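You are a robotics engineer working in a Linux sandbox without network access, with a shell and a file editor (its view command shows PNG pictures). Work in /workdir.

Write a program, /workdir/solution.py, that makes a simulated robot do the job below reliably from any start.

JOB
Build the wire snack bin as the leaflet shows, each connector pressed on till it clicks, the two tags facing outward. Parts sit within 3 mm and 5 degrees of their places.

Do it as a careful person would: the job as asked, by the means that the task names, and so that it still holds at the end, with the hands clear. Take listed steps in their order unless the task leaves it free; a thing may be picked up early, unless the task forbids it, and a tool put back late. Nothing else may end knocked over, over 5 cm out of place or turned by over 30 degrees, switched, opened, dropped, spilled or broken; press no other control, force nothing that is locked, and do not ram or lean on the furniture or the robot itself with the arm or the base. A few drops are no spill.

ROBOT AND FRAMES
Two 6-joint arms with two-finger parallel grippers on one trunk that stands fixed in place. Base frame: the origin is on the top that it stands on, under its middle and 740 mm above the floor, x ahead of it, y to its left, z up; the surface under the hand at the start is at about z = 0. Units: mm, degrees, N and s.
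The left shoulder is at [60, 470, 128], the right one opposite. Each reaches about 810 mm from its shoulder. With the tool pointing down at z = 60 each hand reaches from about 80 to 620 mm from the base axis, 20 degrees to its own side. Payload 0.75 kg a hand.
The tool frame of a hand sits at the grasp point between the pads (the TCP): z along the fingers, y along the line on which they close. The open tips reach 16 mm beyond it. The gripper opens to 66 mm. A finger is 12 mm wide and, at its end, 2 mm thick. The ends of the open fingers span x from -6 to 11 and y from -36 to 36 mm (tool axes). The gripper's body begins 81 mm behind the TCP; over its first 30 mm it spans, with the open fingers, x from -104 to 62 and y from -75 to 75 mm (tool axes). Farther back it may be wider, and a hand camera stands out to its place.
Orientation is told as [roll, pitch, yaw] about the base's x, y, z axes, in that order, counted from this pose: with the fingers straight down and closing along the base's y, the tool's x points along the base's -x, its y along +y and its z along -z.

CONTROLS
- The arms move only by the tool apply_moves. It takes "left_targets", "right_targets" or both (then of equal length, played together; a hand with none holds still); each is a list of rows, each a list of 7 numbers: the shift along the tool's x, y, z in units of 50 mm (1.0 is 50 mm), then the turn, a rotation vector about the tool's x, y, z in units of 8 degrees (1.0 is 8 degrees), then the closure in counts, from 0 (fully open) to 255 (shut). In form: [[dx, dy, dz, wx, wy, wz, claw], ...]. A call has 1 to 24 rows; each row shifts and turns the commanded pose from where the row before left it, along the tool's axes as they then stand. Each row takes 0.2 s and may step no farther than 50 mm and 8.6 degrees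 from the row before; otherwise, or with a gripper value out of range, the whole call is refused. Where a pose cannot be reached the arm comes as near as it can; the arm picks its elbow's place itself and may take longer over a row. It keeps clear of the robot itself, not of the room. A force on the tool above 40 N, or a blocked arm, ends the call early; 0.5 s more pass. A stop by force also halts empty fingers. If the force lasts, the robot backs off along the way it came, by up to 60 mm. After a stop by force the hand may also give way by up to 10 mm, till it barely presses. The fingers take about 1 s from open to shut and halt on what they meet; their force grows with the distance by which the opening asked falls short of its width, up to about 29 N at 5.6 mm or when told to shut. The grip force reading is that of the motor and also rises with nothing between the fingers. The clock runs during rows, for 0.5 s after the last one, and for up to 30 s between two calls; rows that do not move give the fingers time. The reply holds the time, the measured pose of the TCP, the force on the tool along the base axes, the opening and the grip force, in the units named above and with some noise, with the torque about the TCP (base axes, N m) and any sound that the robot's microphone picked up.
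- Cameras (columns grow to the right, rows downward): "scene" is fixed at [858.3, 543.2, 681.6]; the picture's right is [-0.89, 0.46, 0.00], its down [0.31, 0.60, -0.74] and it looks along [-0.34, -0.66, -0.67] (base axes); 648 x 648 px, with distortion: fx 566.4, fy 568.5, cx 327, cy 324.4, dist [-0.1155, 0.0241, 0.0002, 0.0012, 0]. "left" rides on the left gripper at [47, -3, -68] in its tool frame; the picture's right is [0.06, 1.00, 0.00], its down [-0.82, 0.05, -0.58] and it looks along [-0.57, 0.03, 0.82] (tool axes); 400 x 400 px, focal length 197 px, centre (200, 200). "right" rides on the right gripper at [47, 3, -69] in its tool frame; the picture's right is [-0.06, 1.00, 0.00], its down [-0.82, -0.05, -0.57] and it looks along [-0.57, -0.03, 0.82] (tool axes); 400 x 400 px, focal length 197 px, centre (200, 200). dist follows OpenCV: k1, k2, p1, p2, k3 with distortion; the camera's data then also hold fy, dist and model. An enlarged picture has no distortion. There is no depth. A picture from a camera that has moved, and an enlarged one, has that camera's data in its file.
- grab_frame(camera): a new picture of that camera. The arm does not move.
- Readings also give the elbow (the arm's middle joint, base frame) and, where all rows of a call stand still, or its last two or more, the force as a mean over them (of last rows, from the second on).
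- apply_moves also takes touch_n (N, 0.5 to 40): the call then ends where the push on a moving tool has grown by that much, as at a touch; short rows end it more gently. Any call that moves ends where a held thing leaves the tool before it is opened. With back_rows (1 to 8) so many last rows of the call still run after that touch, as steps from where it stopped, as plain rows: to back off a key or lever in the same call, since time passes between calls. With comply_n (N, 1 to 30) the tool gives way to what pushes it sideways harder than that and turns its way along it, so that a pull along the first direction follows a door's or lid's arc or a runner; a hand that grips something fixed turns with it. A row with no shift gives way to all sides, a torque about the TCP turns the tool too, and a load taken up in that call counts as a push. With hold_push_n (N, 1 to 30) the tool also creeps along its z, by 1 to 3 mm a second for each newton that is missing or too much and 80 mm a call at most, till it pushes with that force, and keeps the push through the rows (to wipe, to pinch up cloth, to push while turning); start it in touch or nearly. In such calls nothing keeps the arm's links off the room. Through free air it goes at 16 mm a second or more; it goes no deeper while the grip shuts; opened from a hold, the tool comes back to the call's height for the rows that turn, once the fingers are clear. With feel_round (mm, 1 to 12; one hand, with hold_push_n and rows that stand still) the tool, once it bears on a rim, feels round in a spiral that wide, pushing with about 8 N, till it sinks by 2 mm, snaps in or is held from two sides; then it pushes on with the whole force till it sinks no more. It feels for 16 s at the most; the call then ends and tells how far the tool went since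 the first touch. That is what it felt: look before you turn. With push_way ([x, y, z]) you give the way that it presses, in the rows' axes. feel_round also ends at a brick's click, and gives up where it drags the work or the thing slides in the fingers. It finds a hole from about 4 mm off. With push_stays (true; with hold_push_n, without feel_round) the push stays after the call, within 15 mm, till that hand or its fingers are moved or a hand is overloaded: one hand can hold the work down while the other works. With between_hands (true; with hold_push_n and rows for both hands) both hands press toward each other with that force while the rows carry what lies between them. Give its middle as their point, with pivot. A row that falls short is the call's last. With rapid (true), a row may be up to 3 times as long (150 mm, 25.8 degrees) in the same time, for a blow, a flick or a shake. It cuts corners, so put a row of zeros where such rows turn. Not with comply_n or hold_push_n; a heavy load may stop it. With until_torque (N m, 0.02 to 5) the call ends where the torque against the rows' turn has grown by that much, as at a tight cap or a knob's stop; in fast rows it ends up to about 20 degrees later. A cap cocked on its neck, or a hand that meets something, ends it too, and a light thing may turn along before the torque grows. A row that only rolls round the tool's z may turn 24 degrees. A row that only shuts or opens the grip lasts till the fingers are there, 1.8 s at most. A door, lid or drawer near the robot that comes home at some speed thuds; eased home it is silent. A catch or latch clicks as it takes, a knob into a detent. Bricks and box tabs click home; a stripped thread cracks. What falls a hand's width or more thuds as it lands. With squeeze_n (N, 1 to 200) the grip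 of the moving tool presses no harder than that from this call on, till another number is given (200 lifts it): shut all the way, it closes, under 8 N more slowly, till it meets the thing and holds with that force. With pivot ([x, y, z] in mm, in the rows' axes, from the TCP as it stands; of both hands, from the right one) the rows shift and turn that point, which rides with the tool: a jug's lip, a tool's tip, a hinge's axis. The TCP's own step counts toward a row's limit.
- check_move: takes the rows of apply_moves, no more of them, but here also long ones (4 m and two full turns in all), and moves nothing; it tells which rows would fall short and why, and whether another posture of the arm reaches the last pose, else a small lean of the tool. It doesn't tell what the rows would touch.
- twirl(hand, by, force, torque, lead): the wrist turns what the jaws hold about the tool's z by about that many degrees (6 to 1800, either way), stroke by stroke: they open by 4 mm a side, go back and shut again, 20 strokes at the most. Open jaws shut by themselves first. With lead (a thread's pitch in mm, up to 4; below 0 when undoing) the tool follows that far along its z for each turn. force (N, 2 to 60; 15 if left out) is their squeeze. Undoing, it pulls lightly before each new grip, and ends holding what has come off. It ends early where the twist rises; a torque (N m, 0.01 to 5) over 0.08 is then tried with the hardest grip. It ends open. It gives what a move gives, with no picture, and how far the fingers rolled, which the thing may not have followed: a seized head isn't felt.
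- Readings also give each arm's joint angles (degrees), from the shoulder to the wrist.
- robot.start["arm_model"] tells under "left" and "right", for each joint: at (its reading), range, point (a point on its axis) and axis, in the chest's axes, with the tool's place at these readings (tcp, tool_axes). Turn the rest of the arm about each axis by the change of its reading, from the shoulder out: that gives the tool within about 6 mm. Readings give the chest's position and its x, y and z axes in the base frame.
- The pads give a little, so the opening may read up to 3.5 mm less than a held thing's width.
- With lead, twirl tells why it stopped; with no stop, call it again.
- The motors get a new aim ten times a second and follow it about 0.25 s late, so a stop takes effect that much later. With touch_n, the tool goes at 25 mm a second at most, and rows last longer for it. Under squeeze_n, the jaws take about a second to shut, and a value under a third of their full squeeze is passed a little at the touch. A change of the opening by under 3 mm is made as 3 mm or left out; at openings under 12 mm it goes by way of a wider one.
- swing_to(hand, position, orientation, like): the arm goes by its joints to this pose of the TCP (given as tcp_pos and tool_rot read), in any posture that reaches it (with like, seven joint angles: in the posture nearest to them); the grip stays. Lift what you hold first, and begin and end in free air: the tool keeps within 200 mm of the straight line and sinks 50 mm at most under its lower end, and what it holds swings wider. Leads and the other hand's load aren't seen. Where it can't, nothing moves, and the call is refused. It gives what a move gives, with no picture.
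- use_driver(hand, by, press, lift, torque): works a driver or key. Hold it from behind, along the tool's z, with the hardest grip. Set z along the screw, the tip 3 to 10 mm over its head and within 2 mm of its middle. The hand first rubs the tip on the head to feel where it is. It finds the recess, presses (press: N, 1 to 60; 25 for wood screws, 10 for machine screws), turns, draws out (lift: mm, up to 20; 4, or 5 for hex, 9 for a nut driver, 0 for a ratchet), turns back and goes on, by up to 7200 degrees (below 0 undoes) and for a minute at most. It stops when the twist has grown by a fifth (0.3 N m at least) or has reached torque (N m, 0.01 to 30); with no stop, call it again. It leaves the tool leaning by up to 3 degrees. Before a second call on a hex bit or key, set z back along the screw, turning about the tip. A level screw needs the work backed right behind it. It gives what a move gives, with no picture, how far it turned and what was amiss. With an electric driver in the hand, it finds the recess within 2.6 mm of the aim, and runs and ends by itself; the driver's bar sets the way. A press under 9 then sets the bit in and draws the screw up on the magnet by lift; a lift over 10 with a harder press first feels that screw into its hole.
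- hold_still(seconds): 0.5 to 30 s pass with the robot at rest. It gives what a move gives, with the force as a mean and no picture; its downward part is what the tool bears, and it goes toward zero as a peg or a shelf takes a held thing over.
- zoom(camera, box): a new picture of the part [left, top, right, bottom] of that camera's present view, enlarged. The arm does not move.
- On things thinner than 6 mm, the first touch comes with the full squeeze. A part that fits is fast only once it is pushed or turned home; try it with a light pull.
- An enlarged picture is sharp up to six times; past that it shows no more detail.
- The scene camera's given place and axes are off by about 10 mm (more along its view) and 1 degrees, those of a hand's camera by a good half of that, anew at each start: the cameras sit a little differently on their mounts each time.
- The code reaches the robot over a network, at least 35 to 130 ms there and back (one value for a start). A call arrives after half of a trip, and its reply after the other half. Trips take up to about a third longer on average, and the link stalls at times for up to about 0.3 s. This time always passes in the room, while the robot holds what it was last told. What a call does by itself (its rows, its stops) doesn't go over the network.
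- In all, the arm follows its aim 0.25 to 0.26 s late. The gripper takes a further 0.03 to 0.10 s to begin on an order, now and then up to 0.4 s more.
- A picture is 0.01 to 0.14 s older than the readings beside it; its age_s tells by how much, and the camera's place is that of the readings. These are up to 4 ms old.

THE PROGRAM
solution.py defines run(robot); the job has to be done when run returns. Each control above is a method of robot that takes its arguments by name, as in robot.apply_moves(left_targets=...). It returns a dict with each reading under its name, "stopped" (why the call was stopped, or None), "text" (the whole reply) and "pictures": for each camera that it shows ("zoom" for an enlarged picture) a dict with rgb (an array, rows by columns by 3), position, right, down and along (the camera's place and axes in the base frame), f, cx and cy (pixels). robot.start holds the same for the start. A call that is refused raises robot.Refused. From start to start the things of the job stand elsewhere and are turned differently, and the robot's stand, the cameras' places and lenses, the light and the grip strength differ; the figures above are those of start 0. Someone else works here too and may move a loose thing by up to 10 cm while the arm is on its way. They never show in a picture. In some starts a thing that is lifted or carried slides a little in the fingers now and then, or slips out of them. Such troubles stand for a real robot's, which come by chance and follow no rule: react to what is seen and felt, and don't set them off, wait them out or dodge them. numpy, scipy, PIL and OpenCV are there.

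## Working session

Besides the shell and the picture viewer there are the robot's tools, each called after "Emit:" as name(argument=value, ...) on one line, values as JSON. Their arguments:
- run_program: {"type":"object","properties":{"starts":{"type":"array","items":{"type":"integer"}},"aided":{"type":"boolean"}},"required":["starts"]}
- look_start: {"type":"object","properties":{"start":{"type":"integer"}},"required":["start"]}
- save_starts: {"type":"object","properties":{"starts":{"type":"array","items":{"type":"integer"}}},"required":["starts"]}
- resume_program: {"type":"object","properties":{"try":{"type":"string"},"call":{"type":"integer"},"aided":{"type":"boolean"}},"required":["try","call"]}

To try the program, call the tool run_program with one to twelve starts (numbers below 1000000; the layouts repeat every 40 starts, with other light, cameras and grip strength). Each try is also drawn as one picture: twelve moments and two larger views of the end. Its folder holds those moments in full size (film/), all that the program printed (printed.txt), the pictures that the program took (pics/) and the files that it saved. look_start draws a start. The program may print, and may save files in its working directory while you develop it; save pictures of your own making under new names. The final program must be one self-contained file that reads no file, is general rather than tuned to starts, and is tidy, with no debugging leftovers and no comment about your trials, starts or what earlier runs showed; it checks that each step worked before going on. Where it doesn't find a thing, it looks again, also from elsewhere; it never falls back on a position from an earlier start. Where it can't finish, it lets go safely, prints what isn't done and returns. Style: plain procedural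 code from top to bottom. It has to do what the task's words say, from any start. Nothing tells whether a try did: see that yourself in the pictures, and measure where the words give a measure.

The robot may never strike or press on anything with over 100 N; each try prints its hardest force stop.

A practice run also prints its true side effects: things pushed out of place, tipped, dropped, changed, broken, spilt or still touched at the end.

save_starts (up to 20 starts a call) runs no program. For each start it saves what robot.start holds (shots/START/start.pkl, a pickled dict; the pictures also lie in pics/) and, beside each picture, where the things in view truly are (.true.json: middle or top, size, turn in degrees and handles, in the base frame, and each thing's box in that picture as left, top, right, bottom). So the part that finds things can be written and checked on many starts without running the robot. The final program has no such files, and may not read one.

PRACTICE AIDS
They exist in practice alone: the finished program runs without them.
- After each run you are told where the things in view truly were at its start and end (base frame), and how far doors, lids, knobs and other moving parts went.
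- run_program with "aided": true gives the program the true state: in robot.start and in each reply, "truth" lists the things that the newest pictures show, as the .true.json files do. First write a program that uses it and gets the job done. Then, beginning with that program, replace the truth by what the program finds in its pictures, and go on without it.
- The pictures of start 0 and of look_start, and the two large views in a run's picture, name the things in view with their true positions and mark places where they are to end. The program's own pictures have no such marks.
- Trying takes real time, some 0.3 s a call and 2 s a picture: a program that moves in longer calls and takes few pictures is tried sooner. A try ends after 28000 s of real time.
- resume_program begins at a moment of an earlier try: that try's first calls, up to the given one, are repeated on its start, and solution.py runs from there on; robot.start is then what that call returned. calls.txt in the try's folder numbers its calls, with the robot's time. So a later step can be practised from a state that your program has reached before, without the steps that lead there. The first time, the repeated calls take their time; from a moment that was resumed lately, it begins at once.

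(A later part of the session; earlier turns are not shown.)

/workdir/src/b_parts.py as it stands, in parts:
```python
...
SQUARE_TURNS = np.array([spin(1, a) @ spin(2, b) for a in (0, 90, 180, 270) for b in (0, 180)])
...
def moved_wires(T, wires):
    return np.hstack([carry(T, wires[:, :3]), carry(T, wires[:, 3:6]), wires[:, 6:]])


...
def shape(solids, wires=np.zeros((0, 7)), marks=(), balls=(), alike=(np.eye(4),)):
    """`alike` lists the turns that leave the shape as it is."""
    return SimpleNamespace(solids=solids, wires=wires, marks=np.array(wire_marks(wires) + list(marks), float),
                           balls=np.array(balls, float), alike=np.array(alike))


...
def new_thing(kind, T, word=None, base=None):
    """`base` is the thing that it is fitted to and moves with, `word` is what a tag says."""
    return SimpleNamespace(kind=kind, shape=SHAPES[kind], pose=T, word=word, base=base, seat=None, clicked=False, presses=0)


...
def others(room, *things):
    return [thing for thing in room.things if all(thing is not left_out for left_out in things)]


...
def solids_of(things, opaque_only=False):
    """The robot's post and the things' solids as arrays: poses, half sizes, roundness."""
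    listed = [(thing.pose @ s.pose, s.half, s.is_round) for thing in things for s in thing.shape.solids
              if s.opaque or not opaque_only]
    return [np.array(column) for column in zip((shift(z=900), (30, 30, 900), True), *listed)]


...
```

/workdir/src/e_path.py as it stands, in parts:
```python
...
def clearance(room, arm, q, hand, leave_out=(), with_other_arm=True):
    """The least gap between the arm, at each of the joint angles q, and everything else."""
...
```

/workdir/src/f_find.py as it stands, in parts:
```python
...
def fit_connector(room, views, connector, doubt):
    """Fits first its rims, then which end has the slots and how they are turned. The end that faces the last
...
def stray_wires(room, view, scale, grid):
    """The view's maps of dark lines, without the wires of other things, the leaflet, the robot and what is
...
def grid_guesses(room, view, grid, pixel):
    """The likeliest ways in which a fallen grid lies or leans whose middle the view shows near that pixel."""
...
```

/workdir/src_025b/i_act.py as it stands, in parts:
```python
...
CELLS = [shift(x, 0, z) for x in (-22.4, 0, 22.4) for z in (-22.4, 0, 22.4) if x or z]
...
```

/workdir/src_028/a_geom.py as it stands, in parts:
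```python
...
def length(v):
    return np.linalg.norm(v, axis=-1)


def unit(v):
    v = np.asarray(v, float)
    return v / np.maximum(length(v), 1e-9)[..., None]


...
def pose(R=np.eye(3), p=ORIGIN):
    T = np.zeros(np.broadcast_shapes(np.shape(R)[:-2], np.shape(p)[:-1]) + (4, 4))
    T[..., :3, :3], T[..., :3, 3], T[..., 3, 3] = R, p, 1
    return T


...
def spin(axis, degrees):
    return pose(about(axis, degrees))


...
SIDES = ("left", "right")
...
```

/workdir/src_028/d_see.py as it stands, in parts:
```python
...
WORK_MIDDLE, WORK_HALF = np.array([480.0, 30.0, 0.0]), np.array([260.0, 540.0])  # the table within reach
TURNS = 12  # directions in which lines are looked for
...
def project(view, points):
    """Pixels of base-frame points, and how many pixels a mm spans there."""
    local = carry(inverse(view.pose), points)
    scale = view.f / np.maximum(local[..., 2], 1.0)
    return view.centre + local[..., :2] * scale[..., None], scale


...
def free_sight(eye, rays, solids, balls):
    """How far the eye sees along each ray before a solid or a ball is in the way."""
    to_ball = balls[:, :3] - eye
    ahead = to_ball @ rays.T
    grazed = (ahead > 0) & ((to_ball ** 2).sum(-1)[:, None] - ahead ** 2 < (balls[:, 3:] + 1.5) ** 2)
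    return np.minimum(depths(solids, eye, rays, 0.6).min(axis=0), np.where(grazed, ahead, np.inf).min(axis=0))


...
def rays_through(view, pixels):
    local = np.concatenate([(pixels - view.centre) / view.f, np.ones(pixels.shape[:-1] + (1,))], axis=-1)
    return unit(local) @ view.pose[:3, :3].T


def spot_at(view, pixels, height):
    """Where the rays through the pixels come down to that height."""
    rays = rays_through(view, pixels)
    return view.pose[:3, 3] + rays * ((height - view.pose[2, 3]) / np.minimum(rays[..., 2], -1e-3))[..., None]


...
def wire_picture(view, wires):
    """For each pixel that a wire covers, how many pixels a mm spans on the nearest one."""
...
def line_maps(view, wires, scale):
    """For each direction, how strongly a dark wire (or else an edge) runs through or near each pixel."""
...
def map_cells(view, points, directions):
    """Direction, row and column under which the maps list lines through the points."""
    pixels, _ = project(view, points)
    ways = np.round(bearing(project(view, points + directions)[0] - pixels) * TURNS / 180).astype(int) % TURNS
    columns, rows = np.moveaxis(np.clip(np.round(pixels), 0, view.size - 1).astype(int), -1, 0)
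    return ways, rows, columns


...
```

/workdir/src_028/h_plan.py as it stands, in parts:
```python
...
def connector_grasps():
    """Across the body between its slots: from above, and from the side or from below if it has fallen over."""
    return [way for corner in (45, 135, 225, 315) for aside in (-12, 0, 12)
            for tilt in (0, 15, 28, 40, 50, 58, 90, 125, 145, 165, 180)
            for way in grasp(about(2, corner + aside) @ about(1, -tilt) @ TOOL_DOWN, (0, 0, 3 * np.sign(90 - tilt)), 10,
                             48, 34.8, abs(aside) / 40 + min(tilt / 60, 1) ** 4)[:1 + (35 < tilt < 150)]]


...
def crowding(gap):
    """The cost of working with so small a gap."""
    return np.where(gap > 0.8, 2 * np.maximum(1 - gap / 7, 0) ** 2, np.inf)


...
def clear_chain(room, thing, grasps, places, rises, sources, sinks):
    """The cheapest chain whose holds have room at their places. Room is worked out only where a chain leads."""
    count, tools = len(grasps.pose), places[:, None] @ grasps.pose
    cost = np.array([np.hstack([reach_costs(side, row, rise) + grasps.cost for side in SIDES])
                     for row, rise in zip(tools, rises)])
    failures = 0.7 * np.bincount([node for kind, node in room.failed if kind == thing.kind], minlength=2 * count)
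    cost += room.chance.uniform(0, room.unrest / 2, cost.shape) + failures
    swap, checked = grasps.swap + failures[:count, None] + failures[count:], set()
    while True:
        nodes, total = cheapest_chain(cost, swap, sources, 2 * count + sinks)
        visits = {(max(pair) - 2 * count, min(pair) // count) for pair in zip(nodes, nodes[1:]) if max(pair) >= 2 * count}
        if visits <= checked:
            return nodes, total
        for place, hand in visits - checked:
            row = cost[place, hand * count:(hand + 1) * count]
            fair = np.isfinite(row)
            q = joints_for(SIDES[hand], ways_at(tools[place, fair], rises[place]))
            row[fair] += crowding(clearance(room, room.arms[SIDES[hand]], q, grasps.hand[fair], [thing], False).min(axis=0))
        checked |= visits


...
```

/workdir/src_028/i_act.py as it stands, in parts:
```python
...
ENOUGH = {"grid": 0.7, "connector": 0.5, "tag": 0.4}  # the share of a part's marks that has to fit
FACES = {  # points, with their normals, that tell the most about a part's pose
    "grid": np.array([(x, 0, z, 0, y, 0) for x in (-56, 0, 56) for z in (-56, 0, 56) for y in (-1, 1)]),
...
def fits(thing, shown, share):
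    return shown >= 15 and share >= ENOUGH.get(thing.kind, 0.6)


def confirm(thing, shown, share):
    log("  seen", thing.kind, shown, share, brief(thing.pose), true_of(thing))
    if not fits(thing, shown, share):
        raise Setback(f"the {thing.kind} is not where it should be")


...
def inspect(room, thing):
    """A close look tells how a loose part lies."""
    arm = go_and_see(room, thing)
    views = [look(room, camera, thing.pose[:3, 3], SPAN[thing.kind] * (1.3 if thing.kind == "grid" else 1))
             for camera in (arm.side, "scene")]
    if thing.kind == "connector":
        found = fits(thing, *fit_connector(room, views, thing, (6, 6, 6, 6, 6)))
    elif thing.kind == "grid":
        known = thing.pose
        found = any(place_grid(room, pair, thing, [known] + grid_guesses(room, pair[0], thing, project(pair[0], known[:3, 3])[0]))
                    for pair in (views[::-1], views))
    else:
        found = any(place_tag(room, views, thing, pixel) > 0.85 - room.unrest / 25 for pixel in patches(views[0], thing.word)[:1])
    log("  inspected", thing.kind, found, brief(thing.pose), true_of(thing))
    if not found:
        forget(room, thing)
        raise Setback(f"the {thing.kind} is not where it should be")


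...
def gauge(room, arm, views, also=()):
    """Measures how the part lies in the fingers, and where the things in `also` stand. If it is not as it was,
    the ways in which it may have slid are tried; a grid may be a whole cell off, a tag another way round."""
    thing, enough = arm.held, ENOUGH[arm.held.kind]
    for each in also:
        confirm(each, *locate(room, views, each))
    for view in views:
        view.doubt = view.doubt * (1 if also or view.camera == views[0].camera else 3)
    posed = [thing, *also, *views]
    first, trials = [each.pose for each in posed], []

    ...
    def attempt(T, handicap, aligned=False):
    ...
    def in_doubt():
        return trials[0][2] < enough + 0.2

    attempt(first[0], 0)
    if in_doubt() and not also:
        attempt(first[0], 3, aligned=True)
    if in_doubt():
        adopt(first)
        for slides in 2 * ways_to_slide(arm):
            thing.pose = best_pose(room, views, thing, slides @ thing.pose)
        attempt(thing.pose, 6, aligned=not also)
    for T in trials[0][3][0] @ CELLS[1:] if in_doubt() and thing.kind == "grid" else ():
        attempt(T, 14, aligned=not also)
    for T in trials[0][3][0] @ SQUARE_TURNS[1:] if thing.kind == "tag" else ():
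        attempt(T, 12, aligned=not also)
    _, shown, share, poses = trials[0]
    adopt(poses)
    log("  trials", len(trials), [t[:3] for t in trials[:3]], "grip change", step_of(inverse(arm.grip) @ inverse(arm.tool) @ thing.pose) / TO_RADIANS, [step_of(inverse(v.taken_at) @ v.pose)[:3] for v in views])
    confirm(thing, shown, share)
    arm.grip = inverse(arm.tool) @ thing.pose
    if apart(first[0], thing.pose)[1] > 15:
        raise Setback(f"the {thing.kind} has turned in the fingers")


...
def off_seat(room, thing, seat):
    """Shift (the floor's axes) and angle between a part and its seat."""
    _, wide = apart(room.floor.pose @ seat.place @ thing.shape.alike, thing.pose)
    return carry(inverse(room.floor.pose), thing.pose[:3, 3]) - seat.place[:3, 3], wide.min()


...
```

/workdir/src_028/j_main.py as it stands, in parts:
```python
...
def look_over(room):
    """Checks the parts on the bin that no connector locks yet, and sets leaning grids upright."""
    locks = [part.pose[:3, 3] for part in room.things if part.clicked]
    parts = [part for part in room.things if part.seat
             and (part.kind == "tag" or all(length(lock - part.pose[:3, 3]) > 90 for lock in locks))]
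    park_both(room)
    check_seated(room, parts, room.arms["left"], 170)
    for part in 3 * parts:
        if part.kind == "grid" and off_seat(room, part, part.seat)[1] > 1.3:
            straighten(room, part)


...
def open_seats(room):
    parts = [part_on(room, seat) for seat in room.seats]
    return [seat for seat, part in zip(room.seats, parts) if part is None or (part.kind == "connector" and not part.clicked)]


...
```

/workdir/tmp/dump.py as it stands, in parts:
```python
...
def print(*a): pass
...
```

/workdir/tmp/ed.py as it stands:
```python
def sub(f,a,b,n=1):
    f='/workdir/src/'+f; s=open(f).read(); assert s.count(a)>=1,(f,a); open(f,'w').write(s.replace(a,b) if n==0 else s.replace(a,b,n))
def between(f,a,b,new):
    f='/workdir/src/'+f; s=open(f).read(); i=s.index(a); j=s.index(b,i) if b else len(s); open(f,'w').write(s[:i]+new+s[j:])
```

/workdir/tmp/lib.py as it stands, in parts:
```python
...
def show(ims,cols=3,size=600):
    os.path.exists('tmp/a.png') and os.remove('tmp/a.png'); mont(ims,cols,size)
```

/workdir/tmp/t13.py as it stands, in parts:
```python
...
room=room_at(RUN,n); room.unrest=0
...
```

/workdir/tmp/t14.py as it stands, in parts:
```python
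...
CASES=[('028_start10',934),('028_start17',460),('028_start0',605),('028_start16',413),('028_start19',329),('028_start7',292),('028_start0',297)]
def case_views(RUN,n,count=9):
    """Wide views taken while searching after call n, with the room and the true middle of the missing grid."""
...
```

```bash
cd /workdir && cat src/g_survey.py && cat tmp/t14.py && cat tmp/ed.py && cat tmp/lib.py
```

```text
# ------------------------------------------------------------------ taking stock and calibrating


def add_thing(room, kind, T=np.eye(4), base=None):
    room.things.append(new_thing(kind, T, base=base))
    return room.things[-1]


def level_scene(room, view, things):
    """Corrects the scene camera's height and tilt by things that stand on the table."""
    if view.camera == "scene":
        view.doubt = np.array([60, 60, 80, 5, 5, 5])
        fit(room, [view], things, [RESTING] * len(things), (5, 3, 1.5))
        room.scene_pose = view.pose


def survey(room):
    """Clears the view and finds the floor, the rack of grids, the leaflet and the board."""
    for arm in room.arms.values():
        resync(room, arm)
        place = np.r_[arm.tool[:2, 3], 340]
        raised = joints_for(arm.side, tool_pose(place, bearing(place - SHOULDER[arm.side]), 35), arm.q)
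        follow(room, arm, [np.r_[raised[:5], arm.q[5]]] if np.isfinite(raised).all() else [], keep=0)
        park(room, arm)
    room.floor = add_thing(room, "floor")
    view = find_big(room, room.floor, np.arange(0, 180, 2), WORK_MIDDLE, WORK_HALF, 0.75, doubt=(30, 30, 30, 2, 2, 8))
    room.floor.pose = pose(about(2, bearing(room.floor.pose[:3, 0])),
                           spot_at(view, project(view, room.floor.pose[:3, 3])[0], 0))
    level_scene(room, view, [room.floor])
    room.rack = add_thing(room, "rack")
    for slot in RACK_SLOTS:
        add_thing(room, "grid", slot, room.rack)
    view = find_big(room, room.rack, np.arange(-90, 90, 2), WORK_MIDDLE, WORK_HALF, 0.62)
    level_scene(room, view, [room.floor, room.rack])
    find_big(room, add_thing(room, "leaflet"), np.arange(-45, 45), np.array([280, 30, 100]), (160, 400), 0.5,
             doubt=(15, 15, 2, 0.3, 2, 5))
    find_big(room, add_thing(room, "board"), np.arange(0, 360, 2), WORK_MIDDLE, WORK_HALF, 0.2)


def solve_calibration(room, sightings, first_floor):
    """Finds the joints' offsets, the cameras' mounts and the floor's place that explain all sightings of it."""
    feet = np.c_[FEET, np.zeros(len(FEET))]
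    doubt = np.array([20, 20, 1.5] + [1.5, 1.5, 1.5, 3, 3, 3, 5, 5, 5, 0.5, 0.5, 0.5] * 2)

    def unpack(x):
        return (shift(x[0], x[1]) @ first_floor @ spin(2, x[2]),
                {side: (own[:6], room.arms[side].told_mount @ nudge(own[6:] * TO_RADIANS))
                 for side, own in zip(SIDES, x[3:].reshape(2, 12))})

    def errors(x):
        floor, arms = unpack(x)
        listed = [0.8 * x / doubt]
        for side, reading, seen in sightings:
            expected = carry(inverse(forward(side, reading + arms[side][0]) @ arms[side][1]) @ floor, feet)
            listed.append(((unit(expected) - unit(carry(seen, feet))) * length(expected)[:, None]).ravel())
        return np.concatenate(listed)

    solution = least_squares(errors, room.calibration, loss="soft_l1", f_scale=1.5, x_scale=doubt, ftol=1e-5)
    room.calibration = solution.x
    floor, arms = unpack(solution.x)
    for side, arm in room.arms.items():
        arm.q = arm.q - arm.offset + arms[side][0]
        arm.offset, arm.mount = arms[side]
        arm.tool = forward(side, arm.q)
    change = floor @ inverse(room.floor.pose)
    room.scene_pose = change @ room.scene_pose
    for thing in room.things:
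        thing.pose = change @ thing.pose
    return np.sqrt((solution.fun[len(doubt):].reshape(len(sightings), -1) ** 2).mean(axis=1))


def calibrate(room):
    """Each hand's camera looks at the floor from postures as unlike each other as may be."""
    sightings, floor, first_floor = [], room.floor, room.floor.pose
    for arm in room.arms.values():
        options = viewpoints(room, arm, floor.pose[:3, 3], 200, 430, 3000)
        visited, seen_before = [], len(sightings)
        while len(sightings) < seen_before + 9:
            if len(visited) == min(15, len(options)):
                raise Setback(f"the {arm.side} hand's camera does not find the floor")
            novelty = cdist(options * [2, 1.5, 1.5, 1, 1, 0.6], np.array(visited or [arm.q]) * [2, 1.5, 1.5, 1, 1, 0.6])
            visited.append(options[np.argmax(novelty.min(axis=1)) if visited else np.argmin(novelty)])
            travel(room, arm, visited[-1], FULL_OPENING)
            known = floor.pose
            view = look(room, arm.side, known[:3, 3], 190)
            share = search(room, view, floor, bearing(known[:3, 0]) + np.arange(-8, 9, 2), known[:3, 3], (55, 55),
                           heights=(-16, -8, 0, 8, 16), doubt=(30, 30, 30, 5, 5, 8))
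            seen, floor.pose = inverse(view.taken_at) @ floor.pose, known
            log('cal share', share)
            if share > 0.84:
                sightings.append((arm.side, arm.q - arm.offset, seen))
                misfit = solve_calibration(room, sightings, first_floor)
                log("calibration", arm.side, misfit * 10, brief(floor.pose))
                if misfit.max() > 1.3:
                    solve_calibration(room, sightings[:-1], first_floor)
                    raise Setback("the floor has moved")
        park(room, arm)
    log("calibrated", room.calibration)


def find_parts(room):
    """Looks for the parts that are not known: where one was lost, round the board, then all over."""
    middles = room.lost_at + [things_of(room, "board")[0].pose[:3, 3]] + [WORK_MIDDLE + y * EY for y in (0, -380, 380)]
    areas = [(outlooks(room, middle, 225), middle) for middle in middles]
    for _, (outlook, middle) in itertools.product(range(3), areas):
        view = next(outlook, None) if any(missing(room, kind) for kind in PARTS) else None
        if view is not None:
            if missing(room, "grid"):
                find_grid(room, view)
            if missing(room, "connector"):
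                find_connectors(room, view, middle, 225)
            for word in WORDS:
                find_tag(room, view, word)
    room.lost_at = []


def new_room(robot):
    start = robot.start
    room = SimpleNamespace(robot=robot, arms={side: new_arm(start, side) for side in SIDES}, lenses=start["pictures"],
                           scene_pose=camera_pose(start["pictures"]["scene"]), white={}, calibration=np.zeros(27),
                           things=[], lost_at=[], failed=[], seats=SEATS, grasps={}, floor=None, rack=None, prepared=False, floor_placed=False, clicks=0, margin=45.0, unrest=0.0,
                           chance=np.random.default_rng(0))
    take_in(room, start)
    return room
exec(open('tmp/lib.py').read()); QUIET[0]=True
CASES=[('028_start10',934),('028_start17',460),('028_start0',605),('028_start16',413),('028_start19',329),('028_start7',292),('028_start0',297)]
def case_views(RUN,n,count=9):
    """Wide views taken while searching after call n, with the room and the true middle of the missing grid."""
    lines=open(f'runs/{RUN}/log.txt').read().split('\n'); num=lambda l:int(l[1:l.index('|')])
    ws=sorted({num(l) for l in lines if ' wiry ' in l and num(l)>n}); nxt=[num(l) for l in lines if 'CHECKPOINT' in l and ws and num(l)>ws[0]]
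    if not ws: return None
    room=room_at(RUN,nxt[0]); R=room.robot; L=R.L
    if nxt[0]-ws[0]>110 or len(things_of(room,'grid'))==7:
        room=room_at(RUN,ws[0]); R=room.robot; room.things=[t for t in room.things if not holder_of(room,t)]
        if RUN=='028_start0' and n==605: room.things=[t for t in room.things if not(t.kind=='grid' and t.base is None)]
    for a in room.arms.values(): a.held=None
    R.at=n; out=[]
    for k in ws:
        if k>nxt[0] or len(out)>=count: break
        first=[l for l in lines if l.startswith(f'[{k}|')][0]
        if 'grid?' in first: continue
        out.append((k,views_at(room,k,k)[0]))
    ts=[t for k in range(n,ws[0]+1) if L[k][2]['pictures'] for t in L[k][2].get('truth',[]) if 'grid' in t['name'] and k>n+3]
    ts=[t for t in ts if min(length(g.pose[:3,3]-t['centre']) for g in things_of(room,'grid'))>17]
    return room,out,(ts[-1] if ts else None)
if __name__=='__main__':
    ims=[]
    for RUN,n in CASES:
        c=case_views(RUN,n)
        if not c: print(RUN,'none'); continue
        room,out,t=c; print(RUN,n,len(things_of(room,'grid')),[(k,v.camera[0]) for k,v in out],t and (t['centre'],t['tilt']))
        if t:
            v=out[0][1]; p,s=project(v,np.array(t['centre'])); r=int(110*s); im=cv2.getRectSubPix(np.clip(v.rgb[:,:,::-1],0,255).astype(np.uint8),(2*r,2*r),tuple(map(float,p))); ims.append(im)
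    show(ims,4,380)
def sub(f,a,b,n=1):
    f='/workdir/src/'+f; s=open(f).read(); assert s.count(a)>=1,(f,a); open(f,'w').write(s.replace(a,b) if n==0 else s.replace(a,b,n))
def between(f,a,b,new):
    f='/workdir/src/'+f; s=open(f).read(); i=s.index(a); j=s.index(b,i) if b else len(s); open(f,'w').write(s[:i]+new+s[j:])
import pickle,sys,glob,json,time,os
sys.path.insert(0,'/workdir/tmp'); from mont import mont
for _f in sorted(glob.glob('/workdir/src/*.py')): exec(compile(open(_f).read(),_f,'exec'))
np.set_printoptions(precision=1,suppress=True,linewidth=200)
def brief(T): return np.round(np.r_[T[:3,3],Rotation.from_matrix(T[:3,:3]).as_euler('xyz',degrees=True)],1)
def _fmt(x):
    if isinstance(x, np.ndarray): return np.round(x, 1).tolist() if x.dtype.kind == 'f' else x.tolist()
    if isinstance(x, (float, np.floating)): return round(float(x), 2)
    if isinstance(x, (list, tuple)): return [_fmt(y) for y in x]
    return x
QUIET=[False]
def log(*a):
    if not QUIET[0]: print(*[_fmt(x) for x in a])
def load_pic(f):
    j=json.load(open(f[:-4]+'.json')); j['rgb']=cv2.imread(f)[:,:,::-1].copy(); return j
def load_run(run):
    L=pickle.load(open(run+'/log.pkl','rb'))
    files=sorted(glob.glob(run+'/pics/*.png'),key=lambda f:int(f.split('/')[-1].split('_')[0]))
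    idx=[i for i,l in enumerate(L) if i and l[2]['pictures']]
    return L,dict(zip(idx,files[len(files)-len(idx):]))
def fake_room(start):
    room=SimpleNamespace(robot=None,arms={s:new_arm(start,s) for s in SIDES},clicks=0,things=[],scene_pose=camera_pose(start['pictures']['scene']),white={},chance=np.random.default_rng(0),margin=22,lenses=start['pictures'])
    take_in(room,start); return room
def grep_log(t):
    pass
def draw(room,view,things,k=1,all_marks=False):
    im=cv2.resize(np.clip(view.rgb[:,:,::-1],0,255).astype(np.uint8),None,fx=k,fy=k,interpolation=cv2.INTER_CUBIC)
    solids=solids_of(others(room,*things)+list(things),True)
    for t in things:
        m=moved_marks(t.pose,marks_of(room,t,things)); m=m[visible(view,m,solids)]
        for a,b in zip(project(view,m[:,AT]-m[:,ALONG])[0],project(view,m[:,AT]+m[:,ALONG])[0]):
            cv2.line(im,tuple((((a+.5)*k-.5)*16).astype(int)),tuple((((b+.5)*k-.5)*16).astype(int)),(0,255,0),1,cv2.LINE_AA,4)
    return im
import warnings; warnings.simplefilter('ignore')
def true_of(t): return ''
def checkpoint(room,name=''): pass
class Replay:
    class Refused(Exception): pass
    def __init__(s,run,at):
        s.L,s.files=load_run(run); s.at=at; s.start=s.L[0][2]
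        for l in open(run+'/log.txt'):
            if '  TEXT ' in l: s.L[int(l[1:l.index('|')])][2]['text']=l
        for c in s.start['pictures']: s.start['pictures'][c]['rgb']=np.zeros((648 if c=='scene' else 400,)*2+(3,),np.uint8)
    def __getattr__(s,name):
        def call(**k):
            if s.at+1>=len(s.L) or s.L[s.at+1][0]!=name: raise EOFError(f'{s.at+1}: {name}')
            s.at+=1; r=s.L[s.at][2]
            for c in r['pictures']: r['pictures'][c]['rgb']=cv2.imread(s.files[s.at])[:,:,::-1].copy()
            return r
        return call
def room_at(run,n):
    """The room of the last checkpoint up to call n, with a replaying robot."""
    run='runs/'+run; f=[f for f in sorted(glob.glob(run+'/room_*.pkl')) if int(f[-8:-4])<=n][-1]
    room=SimpleNamespace(**pickle.load(open(f,'rb'))); room.robot=Replay(run,int(f[-8:-4])); room.lenses=room.robot.start['pictures']; room.grasps={}; room.failed=getattr(room,"failed",[])
    for t in room.things: t.shape=SHAPES[t.kind]
    return room
def views_at(room,first,last):
    """Replays the readings up to these calls and gives their pictures as views."""
    R=room.robot; out=[]
    for i in range(R.at+1,last+1):
        name,k,r=R.L[i]
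        if name=='zoom':
            if i>=first: R.at=i-1; out.append(new_view(room,k['camera'],R.zoom()['pictures']['zoom']))
        elif 'left_tcp_pos' in r: take_in(room,r)
    R.at=last; return out
def draw_fit(room,views,things,reach=1.2,size=600):
    ims=[]; S=observe(room,views,things,[marks_of(room,t,things) for t in things],reach)
    for v,view in enumerate(views):
        k=size/view.size; im=cv2.resize(np.clip(view.rgb[:,:,::-1],0,255).astype(np.uint8),(size,size),interpolation=cv2.INTER_CUBIC)
        for s in S:
            if s.view==v:
                px,sc=project(view,carry(things[s.thing].pose,s.points)); err=((s.found-px)*s.across).sum(1); ok=s.counts&(np.abs(err)<np.maximum(.55*sc,.7))
                for p,o in zip(px,ok): cv2.circle(im,tuple((((p+.5)*k-.5)*16).astype(int)),24,(0,255,0) if o else (0,0,255),-1,cv2.LINE_AA,4)
        ims.append(im)
    return ims
def show(ims,cols=3,size=600):
    os.path.exists('tmp/a.png') and os.remove('tmp/a.png'); mont(ims,cols,size)
```

```bash
cd /workdir && cat > tmp/e1.py <<'EOF'
exec(open('/workdir/tmp/ed.py').read())
sub('j_main.py','''    for part in 3 * parts:
        if part.kind == "grid" and off_seat(room, part, part.seat)[1] > 1.3:''','''    for part in 3 * parts if all(seat.kind != "grid" for seat in open_seats(room)) else ():
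        if part.kind == "grid" and off_seat(room, part, part.seat)[1] > 1.3:''')
sub('j_main.py','''    if not fits(thing, shown, share):
        thing.pose = known
''','''    if thing.base is None or not fits(thing, shown, share):
        thing.pose = known
''')
sub('i_act.py','''        found = fits(thing, *fit_connector(room, views, thing, (6, 6, 6, 6, 6)))
''','''        shown, share = fit_connector(room, views, thing, (6, 6, 6, 6, 6))
        found = shown > 15 and share > 0.7
''')
sub('i_act.py','''    for T in trials[0][3][0] @ SQUARE_TURNS[1:] if thing.kind == "tag" else ():
        attempt(T, 12, aligned=not also)
''','''    for T in trials[0][3][0] @ OTHER_WAYS[thing.kind]:
        attempt(T, 12, aligned=not also)
''')
sub('i_act.py','''FACES = {''','''OTHER_WAYS = {"grid": np.zeros((0, 4, 4)), "connector": spin(0, [180]), "tag": SQUARE_TURNS[1:]}  # that look much alike
FACES = {''')
sub('i_act.py','a grid may be a whole cell off, a tag another way round."""','a grid may be a whole cell off, the others another way round."""')
sub('h_plan.py','for aside in (-12, 0, 12)\n','for aside in (-30, -12, 0, 12, 30)\n')
EOF
python3 tmp/e1.py; cat src/b_parts.py | sed -n 1,180p
```

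```text
# ------------------------------------------------------------------ the things on the table
# A shape has solids (to keep clear of), wires (dark lines: two ends and a radius), marks (points on
# wires and edges that pictures are matched to) and balls (its bulk while it is carried).

AT, ALONG, FACE_A, FACE_B, RADIUS, OUTLINE = slice(0, 3), slice(3, 6), slice(6, 9), slice(9, 12), 12, 13
BOARD_TOP = 9.0
FEET = [(x, y) for x in (-125.0, 0.0, 125.0) for y in (-62.5, 62.5)]
SQUARE_TURNS = np.array([spin(1, a) @ spin(2, b) for a in (0, 90, 180, 270) for b in (0, 180)])


def solid(centre, half, is_round=False, opaque=True, R=np.eye(3)):
    return SimpleNamespace(pose=pose(R, centre), half=np.array(half, float), is_round=is_round, opaque=opaque)


def moved_wires(T, wires):
    return np.hstack([carry(T, wires[:, :3]), carry(T, wires[:, 3:6]), wires[:, 6:]])


def moved_marks(T, marks):
    turned = (marks[:, 3:12].reshape(-1, 3) @ T[:3, :3].T).reshape(-1, 9)
    return np.hstack([carry(T, marks[:, AT]), turned, marks[:, 12:]])


def wire_marks(wires):
    shares = [(cell + part) / 5 for cell in range(5) for part in (0.27, 0.5, 0.73)]
    return [[*(w[:3] + share * (w[3:6] - w[:3])), *unit(w[3:6] - w[:3]), *[0] * 6, w[6], 0]
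            for w in wires for share in shares]


def box_marks(box, spacing, outline=False):
    marks = []
    for axis, a, b in itertools.product(range(3), (-1, 1), (-1, 1)):
        along, first, second = np.roll(np.eye(3), -axis, axis=0)
        count = math.ceil(2 * box.half[axis] / spacing)
        for share in (np.arange(count) + 0.5) * 2 / count - 1:
            point = box.pose[:3, 3] + box.half * (share * along + a * first + b * second)
            marks.append([*point, *along, *(a * first), *(b * second), 0, outline])
    return marks


def connector_marks():
    marks = []
    for angle in np.arange(0, 360, 7.5):
        out, around, _ = about(2, angle).T
        marks.append([*(17.7 * out + 9.7 * EZ), *around, *EZ, *out, 0, 0])
        if 20 < angle % 90 < 70:
            marks.append([*(18 * out - 10 * EZ), *around, *-EZ, *out, 0, 0])
        marks += [[*(18 * out + z * EZ), *EZ, *about(2, angle - 3.75)[:, 0], *about(2, angle + 3.75)[:, 0], 0, 1]
                  for z in (-7, -3.5, 0, 3.5, 7)]
        if angle % 90 == 0:
            marks += [[*(17.85 * out + y * around + z * EZ), *EZ, *out, *out, 0, 0]
                      for y in (-2.3, 2.3) for z in (-4, -2, 0, 2, 3.5)]
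            marks += [[*(18 * out + y * around + 5 * EZ), *around, *out, *out, 0, 0] for y in (-0.8, 0.8)]
            marks += [[*(r * out + y * around - 10 * EZ), *out, *-EZ, *-EZ, 0, 0] for y in (-4.3, 4.3) for r in (7, 10, 13, 16)]
    return marks


def shape(solids, wires=np.zeros((0, 7)), marks=(), balls=(), alike=(np.eye(4),)):
    """`alike` lists the turns that leave the shape as it is."""
    return SimpleNamespace(solids=solids, wires=wires, marks=np.array(wire_marks(wires) + list(marks), float),
                           balls=np.array(balls, float), alike=np.array(alike))


def make_shapes():
    lines = np.linspace(-56, 56, 6)
    grid = np.array([[*ends, 2 if abs(at) > 50 else 1] for at in lines
                     for ends in ((at, 0, -56, at, 0, 56), (-56, 0, at, 56, 0, at))], float)
    fine = np.linspace(-56, 56, 21)
    grid_balls = [(x, 0, z, 2) for i, x in enumerate(fine) for k, z in enumerate(fine)
                  if i % 20 == 0 or k % 20 == 0 or i % 4 == k % 4 == 0]
    floor = np.vstack([moved_wires(pose(about(0, 90), (x, 0, 2)), grid) for x in (-62.5, 62.5)])
    leaning = pose(about(1, -30.5), (0, 0, 1))
    panels = np.array([(0, y, low, 0, y, low + 130, 0.4) for y in np.linspace(-202, 202, 5) for low in (7, 137)]
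                      + [(0, y, z, 0, y + 202, z, 0.4) for y in (-202, 0) for z in (7, 137, 267)], float)
    board = solid((0, 0, BOARD_TOP / 2), (128, 88.5, BOARD_TOP / 2))
    fins = [solid((-98, y, 27.5), (2, 26.5, 18.5)) for y in (-45, 45)]
    rack = solid((0, 0, BOARD_TOP / 2), (139.5, 75, BOARD_TOP / 2))
    tag = [solid((0, 0, 15.5), (22, 5.5, 5.5)), solid((0, -4, -5.5), (22, 1.5, 15.5)), solid((0, 4, 2), (22, 1.5, 8))]
    tag_balls = [(x, y, z, 1.5) for x in np.linspace(-20.5, 20.5, 7)
                 for y, low in ((-4, -19.5), (4, -4.5)) for z in np.linspace(low, 19.5, 6)]
    rim = [(*about(2, angle)[:2, 0] * 15, z, 3) for angle in range(0, 360, 20) for z in (-7, 0, 7)]
    return {
        "grid": shape([solid(ORIGIN, (58, 2, 58), opaque=False)], grid, balls=grid_balls, alike=SQUARE_TURNS),
        "floor": shape([solid((0, 0, 2), (121, 58, 2), opaque=False)]
                       + [solid((x, y, 10), (18, 18, 10), is_round=True) for x, y in FEET], floor,
                       balls=[(x, y, 19, 18) for x in np.linspace(-125, 125, 11) for y in (-62.5, -21, 21, 62.5)]),
        "connector": shape([solid(ORIGIN, (18, 18, 10), is_round=True)], marks=connector_marks(),
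                           balls=rim + [(0, 0, 0, 10)], alike=spin(2, (0, 90, 180, 270))),
        "tag": shape(tag, marks=[mark for box in tag for mark in box_marks(box, 4, True)], balls=tag_balls),
        "rack": shape([rack] + [solid((0, y, 19), (135, 7, 10)) for y in (-56, 56)], marks=box_marks(rack, 25, True)),
        "board": shape([board] + fins, marks=box_marks(board, 16, True) + [mark for fin in fins for mark in box_marks(fin, 9)
                                                             if mark[2] > BOARD_TOP + 1]),
        "leaflet": shape([solid(carry(leaning, (-25, 0, 148)), (25, 211, 150), R=leaning[:3, :3]),
                          solid((-135, 0, 55), (60, 211, 55))], moved_wires(leaning, panels)),
    }


SHAPES = make_shapes()
LETTERING = solid((0, -5.5, -5.5), (18, 0.2, 4))
RACK_SLOTS = np.array([pose(about(2, 90), (37.0 * place, 0, 67)) for place in range(-3, 4)])
HOOKS = np.array([pose(about(2, way), (-98, y, 36)) for y in (-45, 45) for way in (-90, 90)])  # tags on the board's fins
PARTS = ("grid", "connector", "tag")


def new_seat(stage, kind, place, word=None):
    return SimpleNamespace(stage=stage, kind=kind, place=place, word=word)


# The seats by the leaflet's steps. Their places are in the floor's frame, the front toward -y.
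WORDS = ("sweet", "salty")
SEATS = ([new_seat(2, "grid", shift(x, 62.5, 63)) for x in (-62.5, 62.5)]
         + [new_seat(3, "grid", shift(x, 0, 63) @ spin(2, 90)) for x in (0, -125, 125)]
         + [new_seat(4, "grid", shift(x, -62.5, 63)) for x in (-62.5, 62.5)]
         + [new_seat(5, "connector", shift(x, y, 116)) for x, y in FEET]
         + [new_seat(6, "tag", shift(x, -62.5, 111), word) for x, word in zip((-62.5, 62.5), WORDS)])


def new_thing(kind, T, word=None, base=None):
    """`base` is the thing that it is fitted to and moves with, `word` is what a tag says."""
    return SimpleNamespace(kind=kind, shape=SHAPES[kind], pose=T, word=word, base=base, seat=None, clicked=False, presses=0)


def things_of(room, kind):
    return [thing for thing in room.things if thing.kind == kind]


def missing(room, kind):
    return len(things_of(room, kind)) < sum(seat.kind == kind for seat in SEATS)


def part_on(room, seat):
    return next((thing for thing in room.things if thing.seat is seat), None)


def holder_of(room, thing):
    return next((arm for arm in room.arms.values() if arm.held is thing), None)


def move_thing(room, thing, T):
    change = T @ inverse(thing.pose)
    for part in room.things:
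        if part.base is thing:
            part.pose = change @ part.pose
    thing.pose = T


def others(room, *things):
    return [thing for thing in room.things if all(thing is not left_out for left_out in things)]


def forget(room, thing):
    """Notes that a part has to be looked for."""
    log("FORGET", thing.kind, brief(thing.pose))
    room.things = others(room, thing)
    room.lost_at.append(thing.pose[:3, 3] * [1, 1, 0])


def solids_of(things, opaque_only=False):
    """The robot's post and the things' solids as arrays: poses, half sizes, roundness."""
    listed = [(thing.pose @ s.pose, s.half, s.is_round) for thing in things for s in thing.shape.solids
              if s.opaque or not opaque_only]
    return [np.array(column) for column in zip((shift(z=900), (30, 30, 900), True), *listed)]


def gaps(solids, balls, plenty=60.0, table=True):
    """The gap between each ball and the nearest solid or the table."""
    flat = balls.reshape(-1, 4)
    gap = np.minimum(flat[:, 2] - flat[:, 3], plenty) if table else np.full(len(flat), float(plenty))
    reach = cdist(solids[0][:, :3, 3], flat[:, :3]) - flat[:, 3]
    for T, half, is_round, away in zip(*solids, reach):
        near = np.flatnonzero(away < np.linalg.norm(half) + gap)
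        if len(near):
            local = np.abs((flat[near, :3] - T[:3, 3]) @ T[:3, :3])
            if is_round:
                local[:, 0], local[:, 1] = length(local[:, :2]), 0
            beyond = local - half
            distance = length(np.maximum(beyond, 0)) + np.minimum(beyond.max(axis=1), 0)
            gap[near] = np.minimum(gap[near], distance - flat[near, 3])
    return gap.reshape(balls.shape[:-1])
```

```bash
cd /workdir && cat src/e_path.py; cat tmp/t13.py
```

```text
# ------------------------------------------------------------------ ways through the air


def other_arm(room, arm):
    return room.arms["left" if arm.side == "right" else "right"]


def bulk(arm):
    """The hand and what it holds, as balls in the tool frame."""
    if arm.held is None:
        return hand_balls(max(arm.width, arm.opening))
    return np.vstack([hand_balls(arm.width), moved_balls(arm.grip, arm.held.shape.balls)])


def robot_balls(arm):
    return arm_balls(arm.side, arm.q, hand_balls(arm.width))


def gap_between(balls, theirs):
    """The gap between each of the balls and the nearest of `theirs`."""
    gap = (cdist(balls.reshape(-1, 4)[:, :3], theirs[:, :3]) - theirs[:, 3]).min(axis=1)
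    return gap.reshape(balls.shape[:-1]) - balls[..., 3]


def clearance(room, arm, q, hand, leave_out=(), with_other_arm=True):
    """The least gap between the arm, at each of the joint angles q, and everything else."""
    balls = arm_balls(arm.side, q, hand)
    gap = gaps(solids_of(others(room, arm.held, *leave_out)), balls)
    if with_other_arm:
        gap = np.minimum(gap, gap_between(balls, robot_balls(other_arm(room, arm))))
    return gap.min(axis=-1)


def lifted(side, q):
    """q itself and postures above it or nearer to the shoulder, to be passed on the way."""
    T = forward(side, q)
    inward = unit((SHOULDER[side] - T[:3, 3]) * [1, 1, 0])
    steps = [up * EZ + back * inward for up, back in ((50, 0), (40, 60), (130, 0), (130, 80))]
    options = np.vstack([joints_for(side, pose(p=steps) @ T, q), q + np.outer([15, 32], [0, -1, 0.3, 0, 0, 0])])
    return [q] + list(options[np.isfinite(posture_cost(options))])


def spare_room(room, arm, route, hand):
    """By how much the route keeps the distance that is asked of it, and its least gap."""
    path = [route[0]]
    for a, b in zip(route, route[1:]):
        path += list(np.linspace(a, b, 2 + int(np.abs(b - a) @ [10, 10, 8, 4, 4, 2.5] / 14))[1:])
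    path = np.array(path)
    gap = clearance(room, arm, path, hand)
    gone = np.r_[0, np.cumsum(length(np.diff(forward(arm.side, path)[:, :3, 3], axis=0)))]
    asked = np.minimum(np.minimum(gap[0] + 0.2 * gone, gap[-1] + 0.2 * (gone[-1] - gone)) - 3, room.margin)
    return (gap - asked).min(), gap.min() - min(gap[0], gap[-1], 12)


def travel(room, arm, goal, opening=0.0):
    """Takes the arm to the joint angles `goal`, clear of everything; it arrives with the fingers that far open."""
    arm.opening = min(arm.opening, opening)
    hand, start = bulk(arm), arm.q
    if np.isnan(goal).any() or clearance(room, arm, goal, hand) < -1.5:
        raise Setback(f"there is no room for the {arm.side} arm")
    routes = [[start, a, b, goal] for a in lifted(arm.side, start) for b in lifted(arm.side, goal)]
    routes.sort(key=lambda route: (np.abs(np.diff(route, axis=0)) @ [1, 1, 1, 0.2, 0.2, 0.1]).sum())
    for _ in range(120):
        route = routes[room.chance.integers(len(routes))][:4]
        share = room.chance.uniform(0.1, 0.9, 6)
        detour = route[1] + share * (route[2] - route[1]) + room.chance.normal(0, [12, 12, 12, 25, 20, 30])
        routes.append([start, route[1], np.clip(detour, JOINT_LOW, JOINT_HIGH), route[-1 if len(route) < 4 else 2], goal])
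    best = (-10.0, None)
    for route in routes:
        spare, least = spare_room(room, arm, route, hand)
        if spare > best[0] and least > -3.5:
            best = (spare, route)
        if best[0] >= 0:
            break
    if best[1] is None:
        raise Setback(f"there is no free way for the {arm.side} arm")
    route = [q for q, before in zip(best[1][1:], best[1]) if np.abs(q - before).max() > 1e-6]
    log("travel", arm.side, len(route), "spare", best[0], "goal", goal, brief(forward(arm.side, goal)))
    follow(room, arm, route, keep=0)
    if arm.opening < opening and arm.held is None:
        set_fingers(room, arm, opening)


def camera_at(point, heading, slant, roll, distance):
    """A camera that looks at the point from that distance, `slant` from straight down."""
    R = about(2, heading) @ about(1, -np.asarray(slant)) @ np.array([-EY, -EX, -EZ]).T @ about(2, roll)
    return pose(R @ about(0, -12), point - R[..., 2] * np.asarray(distance)[..., None])


def viewpoints(room, arm, point, near, far, count=900):
    """Joint angles, in free air and well away from the other arm, from which the hand's camera faces the point."""
    heading, slant, roll, distance = room.chance.uniform([-100, 10, -130, near], [100, 68, 130, far], (count, 4)).T
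    eyes = camera_at(point, bearing(point - SHOULDER[arm.side]) + heading, slant, roll, distance)
    q, hand = joints_for(arm.side, eyes @ inverse(arm.mount)), hand_balls(FULL_OPENING)
    q = q[posture_cost(q) < 1.5][:300]
    if len(q):
        aloof = gap_between(arm_balls(arm.side, q, hand), robot_balls(other_arm(room, arm))).min(axis=1) > 80
        gap = clearance(room, arm, q, hand, with_other_arm=False)
        q = q[aloof & (gap > np.clip(gap.max() - 10, 15, room.margin + 5))]
    return q


def park(room, arm):
    """Takes the arm to its own side, from where its camera sees the middle of the table."""
    place = np.array([350, -500 * SIGN[arm.side], 290])
    goal = joints_for(arm.side, tool_pose(place, 68 * SIGN[arm.side], 40))
    if np.abs(arm.q - goal).max() > 4:
        travel(room, arm, goal, FULL_OPENING)
        resync(room, arm)
exec(open('tmp/lib.py').read())
RUN=sys.argv[1]; n=[int(l[1:l.index('|')]) for l in open(f'runs/{RUN}/log.txt') if 'SETBACK no grasp' in l][int(sys.argv[2])]
room=room_at(RUN,n); room.unrest=0
print(brief(room.floor.pose))
for c in things_of(room,'connector'):
    if c.seat is None:
        print(brief(c.pose), 'in floor', carry(inverse(room.floor.pose),c.pose[:3,3]))
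        g=grasps_for(room,'connector'); T=first_free(room,c,np.outer(np.arange(0,16,.5),EZ))
        for side in SIDES:
            tools=T@g.pose; cost=reach_costs(side,tools,LIFT)+g.cost; ok=np.isfinite(cost)
            if ok.any():
                q=joints_for(side,ways_at(tools[ok],LIFT)); cl=clearance(room,room.arms[side],q,g.hand[ok],[c],False)
                k=np.argsort(-cl.min(axis=0))[:3]; print(side,ok.sum(),cl[:,k].T,cost[ok][k],[brief(p)[3:] for p in g.pose[ok][k]])
print([ (s.kind,s.place[:3,3]) for s in open_seats(room)][:3])
```

```bash
cd /workdir && cat > tmp/e1.py <<'EOF'
exec(open('/workdir/tmp/ed.py').read())
sub('i_act.py','''    for T in trials[0][3][0] @ CELLS[1:] if in_doubt() and thing.kind == "grid" else ():
        attempt(T, 14, aligned=not also)
    for T in trials[0][3][0] @ OTHER_WAYS[thing.kind]:
        attempt(T, 12, aligned=not also)
''','''    for T in trials[0][3][0] @ LOOK_ALIKES[thing.kind] if in_doubt() or thing.kind == "tag" else ():
        attempt(T, 13, aligned=not also)
''')
sub('i_act.py','''OTHER_WAYS = {"grid": np.zeros((0, 4, 4)), "connector": spin(0, [180]), "tag": SQUARE_TURNS[1:]}  # that look much alike
''','''LOOK_ALIKES = {"grid": CELLS[1:], "connector": spin(0, [180]), "tag": SQUARE_TURNS[1:]}
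''')
sub('h_plan.py','''            row[fair] += crowding(clearance(room, room.arms[SIDES[hand]], q, grasps.hand[fair], [thing], False).min(axis=0))
''','''            gap = clearance(room, room.arms[SIDES[hand]], q, grasps.hand[fair], [thing], False).min(axis=0)
            row[fair] += crowding(np.maximum(gap, np.minimum(gap + 0.8 * room.unrest, 0.9)))
''')
EOF
python3 tmp/e1.py; grep -l "SETBACK no grasp" runs/028*/log.txt; for r in $(grep -l "SETBACK no grasp" runs/028*/log.txt); do r=${r%/log.txt}; echo $r; python3 tmp/t13.py ${r#runs/} 0 2>&1 | cut -c1-250; done
```

```text
runs/028_start14/log.txt
runs/028_start15/log.txt
runs/028_start18/log.txt
runs/028_start5/log.txt
runs/028_start14
[ 505.2 -129.7    1.9   -0.     0.1  -23.7]
[ 377.7 -103.4   33.8  111.5  -51.4  173.9] in floor [-127.4  -27.1   31.7]
left 42 [[-38.7 -27.7 -22.5]
 [-38.7 -27.7 -25.4]
 [-40.2 -30.7 -13.6]] [2.6 2.6 2.1] [array([ 180.,  -50., -147.]), array([180.,  50.,  33.]), array([ 180.,  -58., -147.])]
right 110 [[ -8.8  -0.9  -5.9]
 [-10.3  -3.7  -7.4]
 [-10.9 -10.8  -6.5]] [1.6 1.4 1.6] [array([ 33., -90.,   0.]), array([147.,  90.,   0.]), array([   0.,    0., -123.])]
[('connector', array([  0. ,  62.5, 116. ])), ('connector', array([-125. ,   62.5,  116. ])), ('tag', array([ 62.5, -62.5, 111. ]))]
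runs/028_start15
[ 452.4  110.9    1.1   -0.1    0.  -169.2]
[376.3  83.5  13.4  -0.5  -0.4  24.9] in floor [79.8 12.6 12.4]
left 126 [[-15.8  -4.6  -3.3]
 [-16.5  -7.3  -1.5]
 [-17.5  -1.5  -0.1]] [1.  1.1 0.9] [array([180.,   0., -15.]), array([180.,  15., -15.]), array([180.,   0., 165.])]
right 39 [[-16.2 -14.9  -7.2]
 [-10.3 -16.4  -6.9]
 [-14.2 -18.7  -7. ]] [1.5 1.9 1.8] [array([-180.,   50., -105.]), array([ 180.,   58., -105.]), array([180., -50.,  57.])]
[('connector', array([-125. ,  -62.5,  116. ])), ('tag', array([ 62.5, -62.5, 111. ])), ('tag', array([-62.5, -62.5, 111. ]))]
runs/028_start18
[ 516.2   -9.8   -1.6    0.     0.2 -113. ]
[575.8 351.6   5.2  -0.8   3.9 -25.1] in floor [-355.9  -86.6    5.4]
left 116 [[ 7.3 41.3 52.2]
 [ 6.9 40.9 51.8]
 [ 6.9 40.9 51.8]] [0.9 1.3 0.5] [array([-180.,    0., -165.]), array([180.,   0.,  33.]), array([-180.,    0., -147.])]
[432.4 353.    1.9   2.9   2.2  35.4] in floor [-301.1 -219.1    2.3]
left 153 [[-6.  21.6 30.3]
 [-6.3 21.4 32.3]
 [-6.4 12.4 18.9]] [0.3 0.  0.6] [array([180.,   0., 123.]), array([180.,   0., 135.]), array([-180.,   15., -123.])]
[ 582.5  232.5   10.1   -0.3   -2.1 -127.3] in floor [-248.9  -33.8   10.6]
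left 98 [[ 6.8 40.8 51.8]
 [ 6.8 40.8 51.8]
 [ 6.7 40.7 51.7]] [6.7 6.7 6.8] [array([-180.,    0., -165.]), array([180.,   0.,  15.]), array([180.,   0., 165.])]
[ 555.8 -186.4    9.4    0.1   -0.7  -22.3] in floor [147.  105.6  11.6]
right 90 [[ 2.7 13.6 17.6]
 [-0.5 -0.1 11.7]
 [-1.6 23.5 15.8]] [1.  0.9 0.6] [array([-180.,   28.,  -75.]), array([180.,  15., -75.]), array([180.,  28., -57.])]
[('connector', array([  0. ,  62.5, 116. ])), ('connector', array([  0. , -62.5, 116. ])), ('connector', array([-125. ,   62.5,  116. ]))]
runs/028_start5
[518.   66.8  -0.3  -0.4  -0.1 -92.3]
[483.4 217.   32.   -0.5 -16.4  -9.2] in floor [-148.6  -40.8   32.4]
left 137 [[ 4.4  4.3 27.1]
 [ 4.2  4.1 32.5]
 [ 4.2  4.1 33.2]] [2.  1.3 1.6] [array([180.,  58.,  75.]), array([-180.,  -50., -105.]), array([180.,  50.,  75.])]
[450.3 -53.8   8.7   1.9   0.5  -2.5] in floor [123.3 -62.9   8.3]
left 35 [[-17.1  -9.8  -2. ]
 [-18.4 -14.4  -5.1]
 [-18.6 -10.2  -8. ]] [1.8 1.7 2.5] [array([180.,  50., 147.]), array([180., -40., -45.]), array([180.,  58., 147.])]
right 91 [[-2.7 -2.6 18.5]
 [-2.9 -2.6  0.1]
 [-3.3 -3.2 24.4]] [1.9 2.3 1.6] [array([-180.,   50., -105.]), array([ 180.,   58., -105.]), array([ 180.,   40., -105.])]
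[('connector', array([  0. , -62.5, 116. ])), ('connector', array([-125. ,   62.5,  116. ])), ('tag', array([ 62.5, -62.5, 111. ]))]
```

```bash
cd /workdir && cat > tmp/e1.py <<'EOF'
exec(open('/workdir/tmp/ed.py').read())
between('f_find.py','def stray_wires(','def grid_guesses(','''def stray_wires(room, view, scale, grid):
    """The view's maps of dark lines, without the wires of other things, the robot and what is beyond the table."""
    pixels = np.stack(np.meshgrid(*[np.linspace(0, view.size - 1, 80)] * 2), axis=-1)
    free = np.isinf(free_sight(view.pose[:3, 3], rays_through(view, pixels).reshape(-1, 3), solids_of([]), view.robot))
    free = free.reshape(80, 80) & (np.abs(spot_at(view, pixels, 0) - WORK_MIDDLE)[..., :2] < WORK_HALF + 90).all(axis=-1)
    maps = line_maps(view, True, scale).astype(np.float32) * (cv2.resize(free.astype(np.float32), view.gray.shape) > 0.99)
    known = np.vstack([moved_wires(thing.pose, thing.shape.wires) for thing in others(room, grid)])
    ways = map_cells(view, (known[:, :3] + known[:, 3:6]) / 2, unit(known[:, 3:6] - known[:, :3]))[0]
    for way, lines in enumerate(maps):
        alike = wire_picture(view, known[(ways - way + 2) % TURNS < 5])
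        lines *= cv2.dilate(alike, np.ones((int(5 * scale) | 1,) * 2, np.uint8)) == 0
    return maps


''')
EOF
python3 tmp/e1.py; cat > tmp/t15.py <<'EOF'
exec(open('tmp/t14.py').read().split("if __name__")[0])
TRUE={('028_start0',297):(418,-197,58)}
ims=[]
for RUN,n in CASES:
    c=case_views(RUN,n,2)
    if not c: print(RUN,'none'); continue
    room,out,t=c; true=np.array(TRUE.get((RUN,n),t['centre'] if t else (0,0,0)),float)
    for k,v in out[:1]:
        grid=new_thing('grid',np.eye(4)); scale=project(v,spot_at(v,v.centre,0))[1]
        m=stray_wires(room,v,scale,grid); 
        stray=m.max(axis=0)>0.15
        wiry=cv2.GaussianBlur(stray.astype(np.float32),(0,0),25*scale); p,s=project(v,true)
        peaks=[]
        im=np.clip(v.rgb[:,:,::-1],0,255).astype(np.uint8).copy(); im[stray]=(0,0,255); cv2.circle(im,tuple(p.astype(int).tolist()),6,(0,255,0),-1)
        for _ in range(4):
            _,most,_,px=cv2.minMaxLoc(wiry); cv2.circle(wiry,px,int(60*scale),0,-1); peaks.append((round(most,2),round(length(px-p)/s))); cv2.circle(im,px,6,(255,0,0),-1)
        print(RUN,n,v.camera,true,peaks); ims.append(im)
show(ims,4,480)
EOF
python3 tmp/t15.py
```

```text
028_start10 934 scene [565. 125.  34.] [(0.39, 251), (0.39, 17), (0.37, 54), (0.3, 110)]
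028_start17 460 scene [285. -61.  48.] [(0.43, 25), (0.32, 229), (0.32, 122), (0.3, 305)]
028_start0 605 scene [ 476. -151.   18.] [(0.35, 25), (0.31, 153), (0.3, 48), (0.29, 147)]
028_start16 413 scene [350. 112.  49.] [(0.46, 24), (0.4, 34), (0.35, 66), (0.32, 44)]
028_start19 329 scene [554.   1.  16.] [(0.43, 357), (0.38, 6), (0.35, 312), (0.34, 105)]
028_start7 none
028_start0 297 scene [ 418. -197.   58.] [(0.4, 26), (0.35, 84), (0.34, 189), (0.34, 139)]
```

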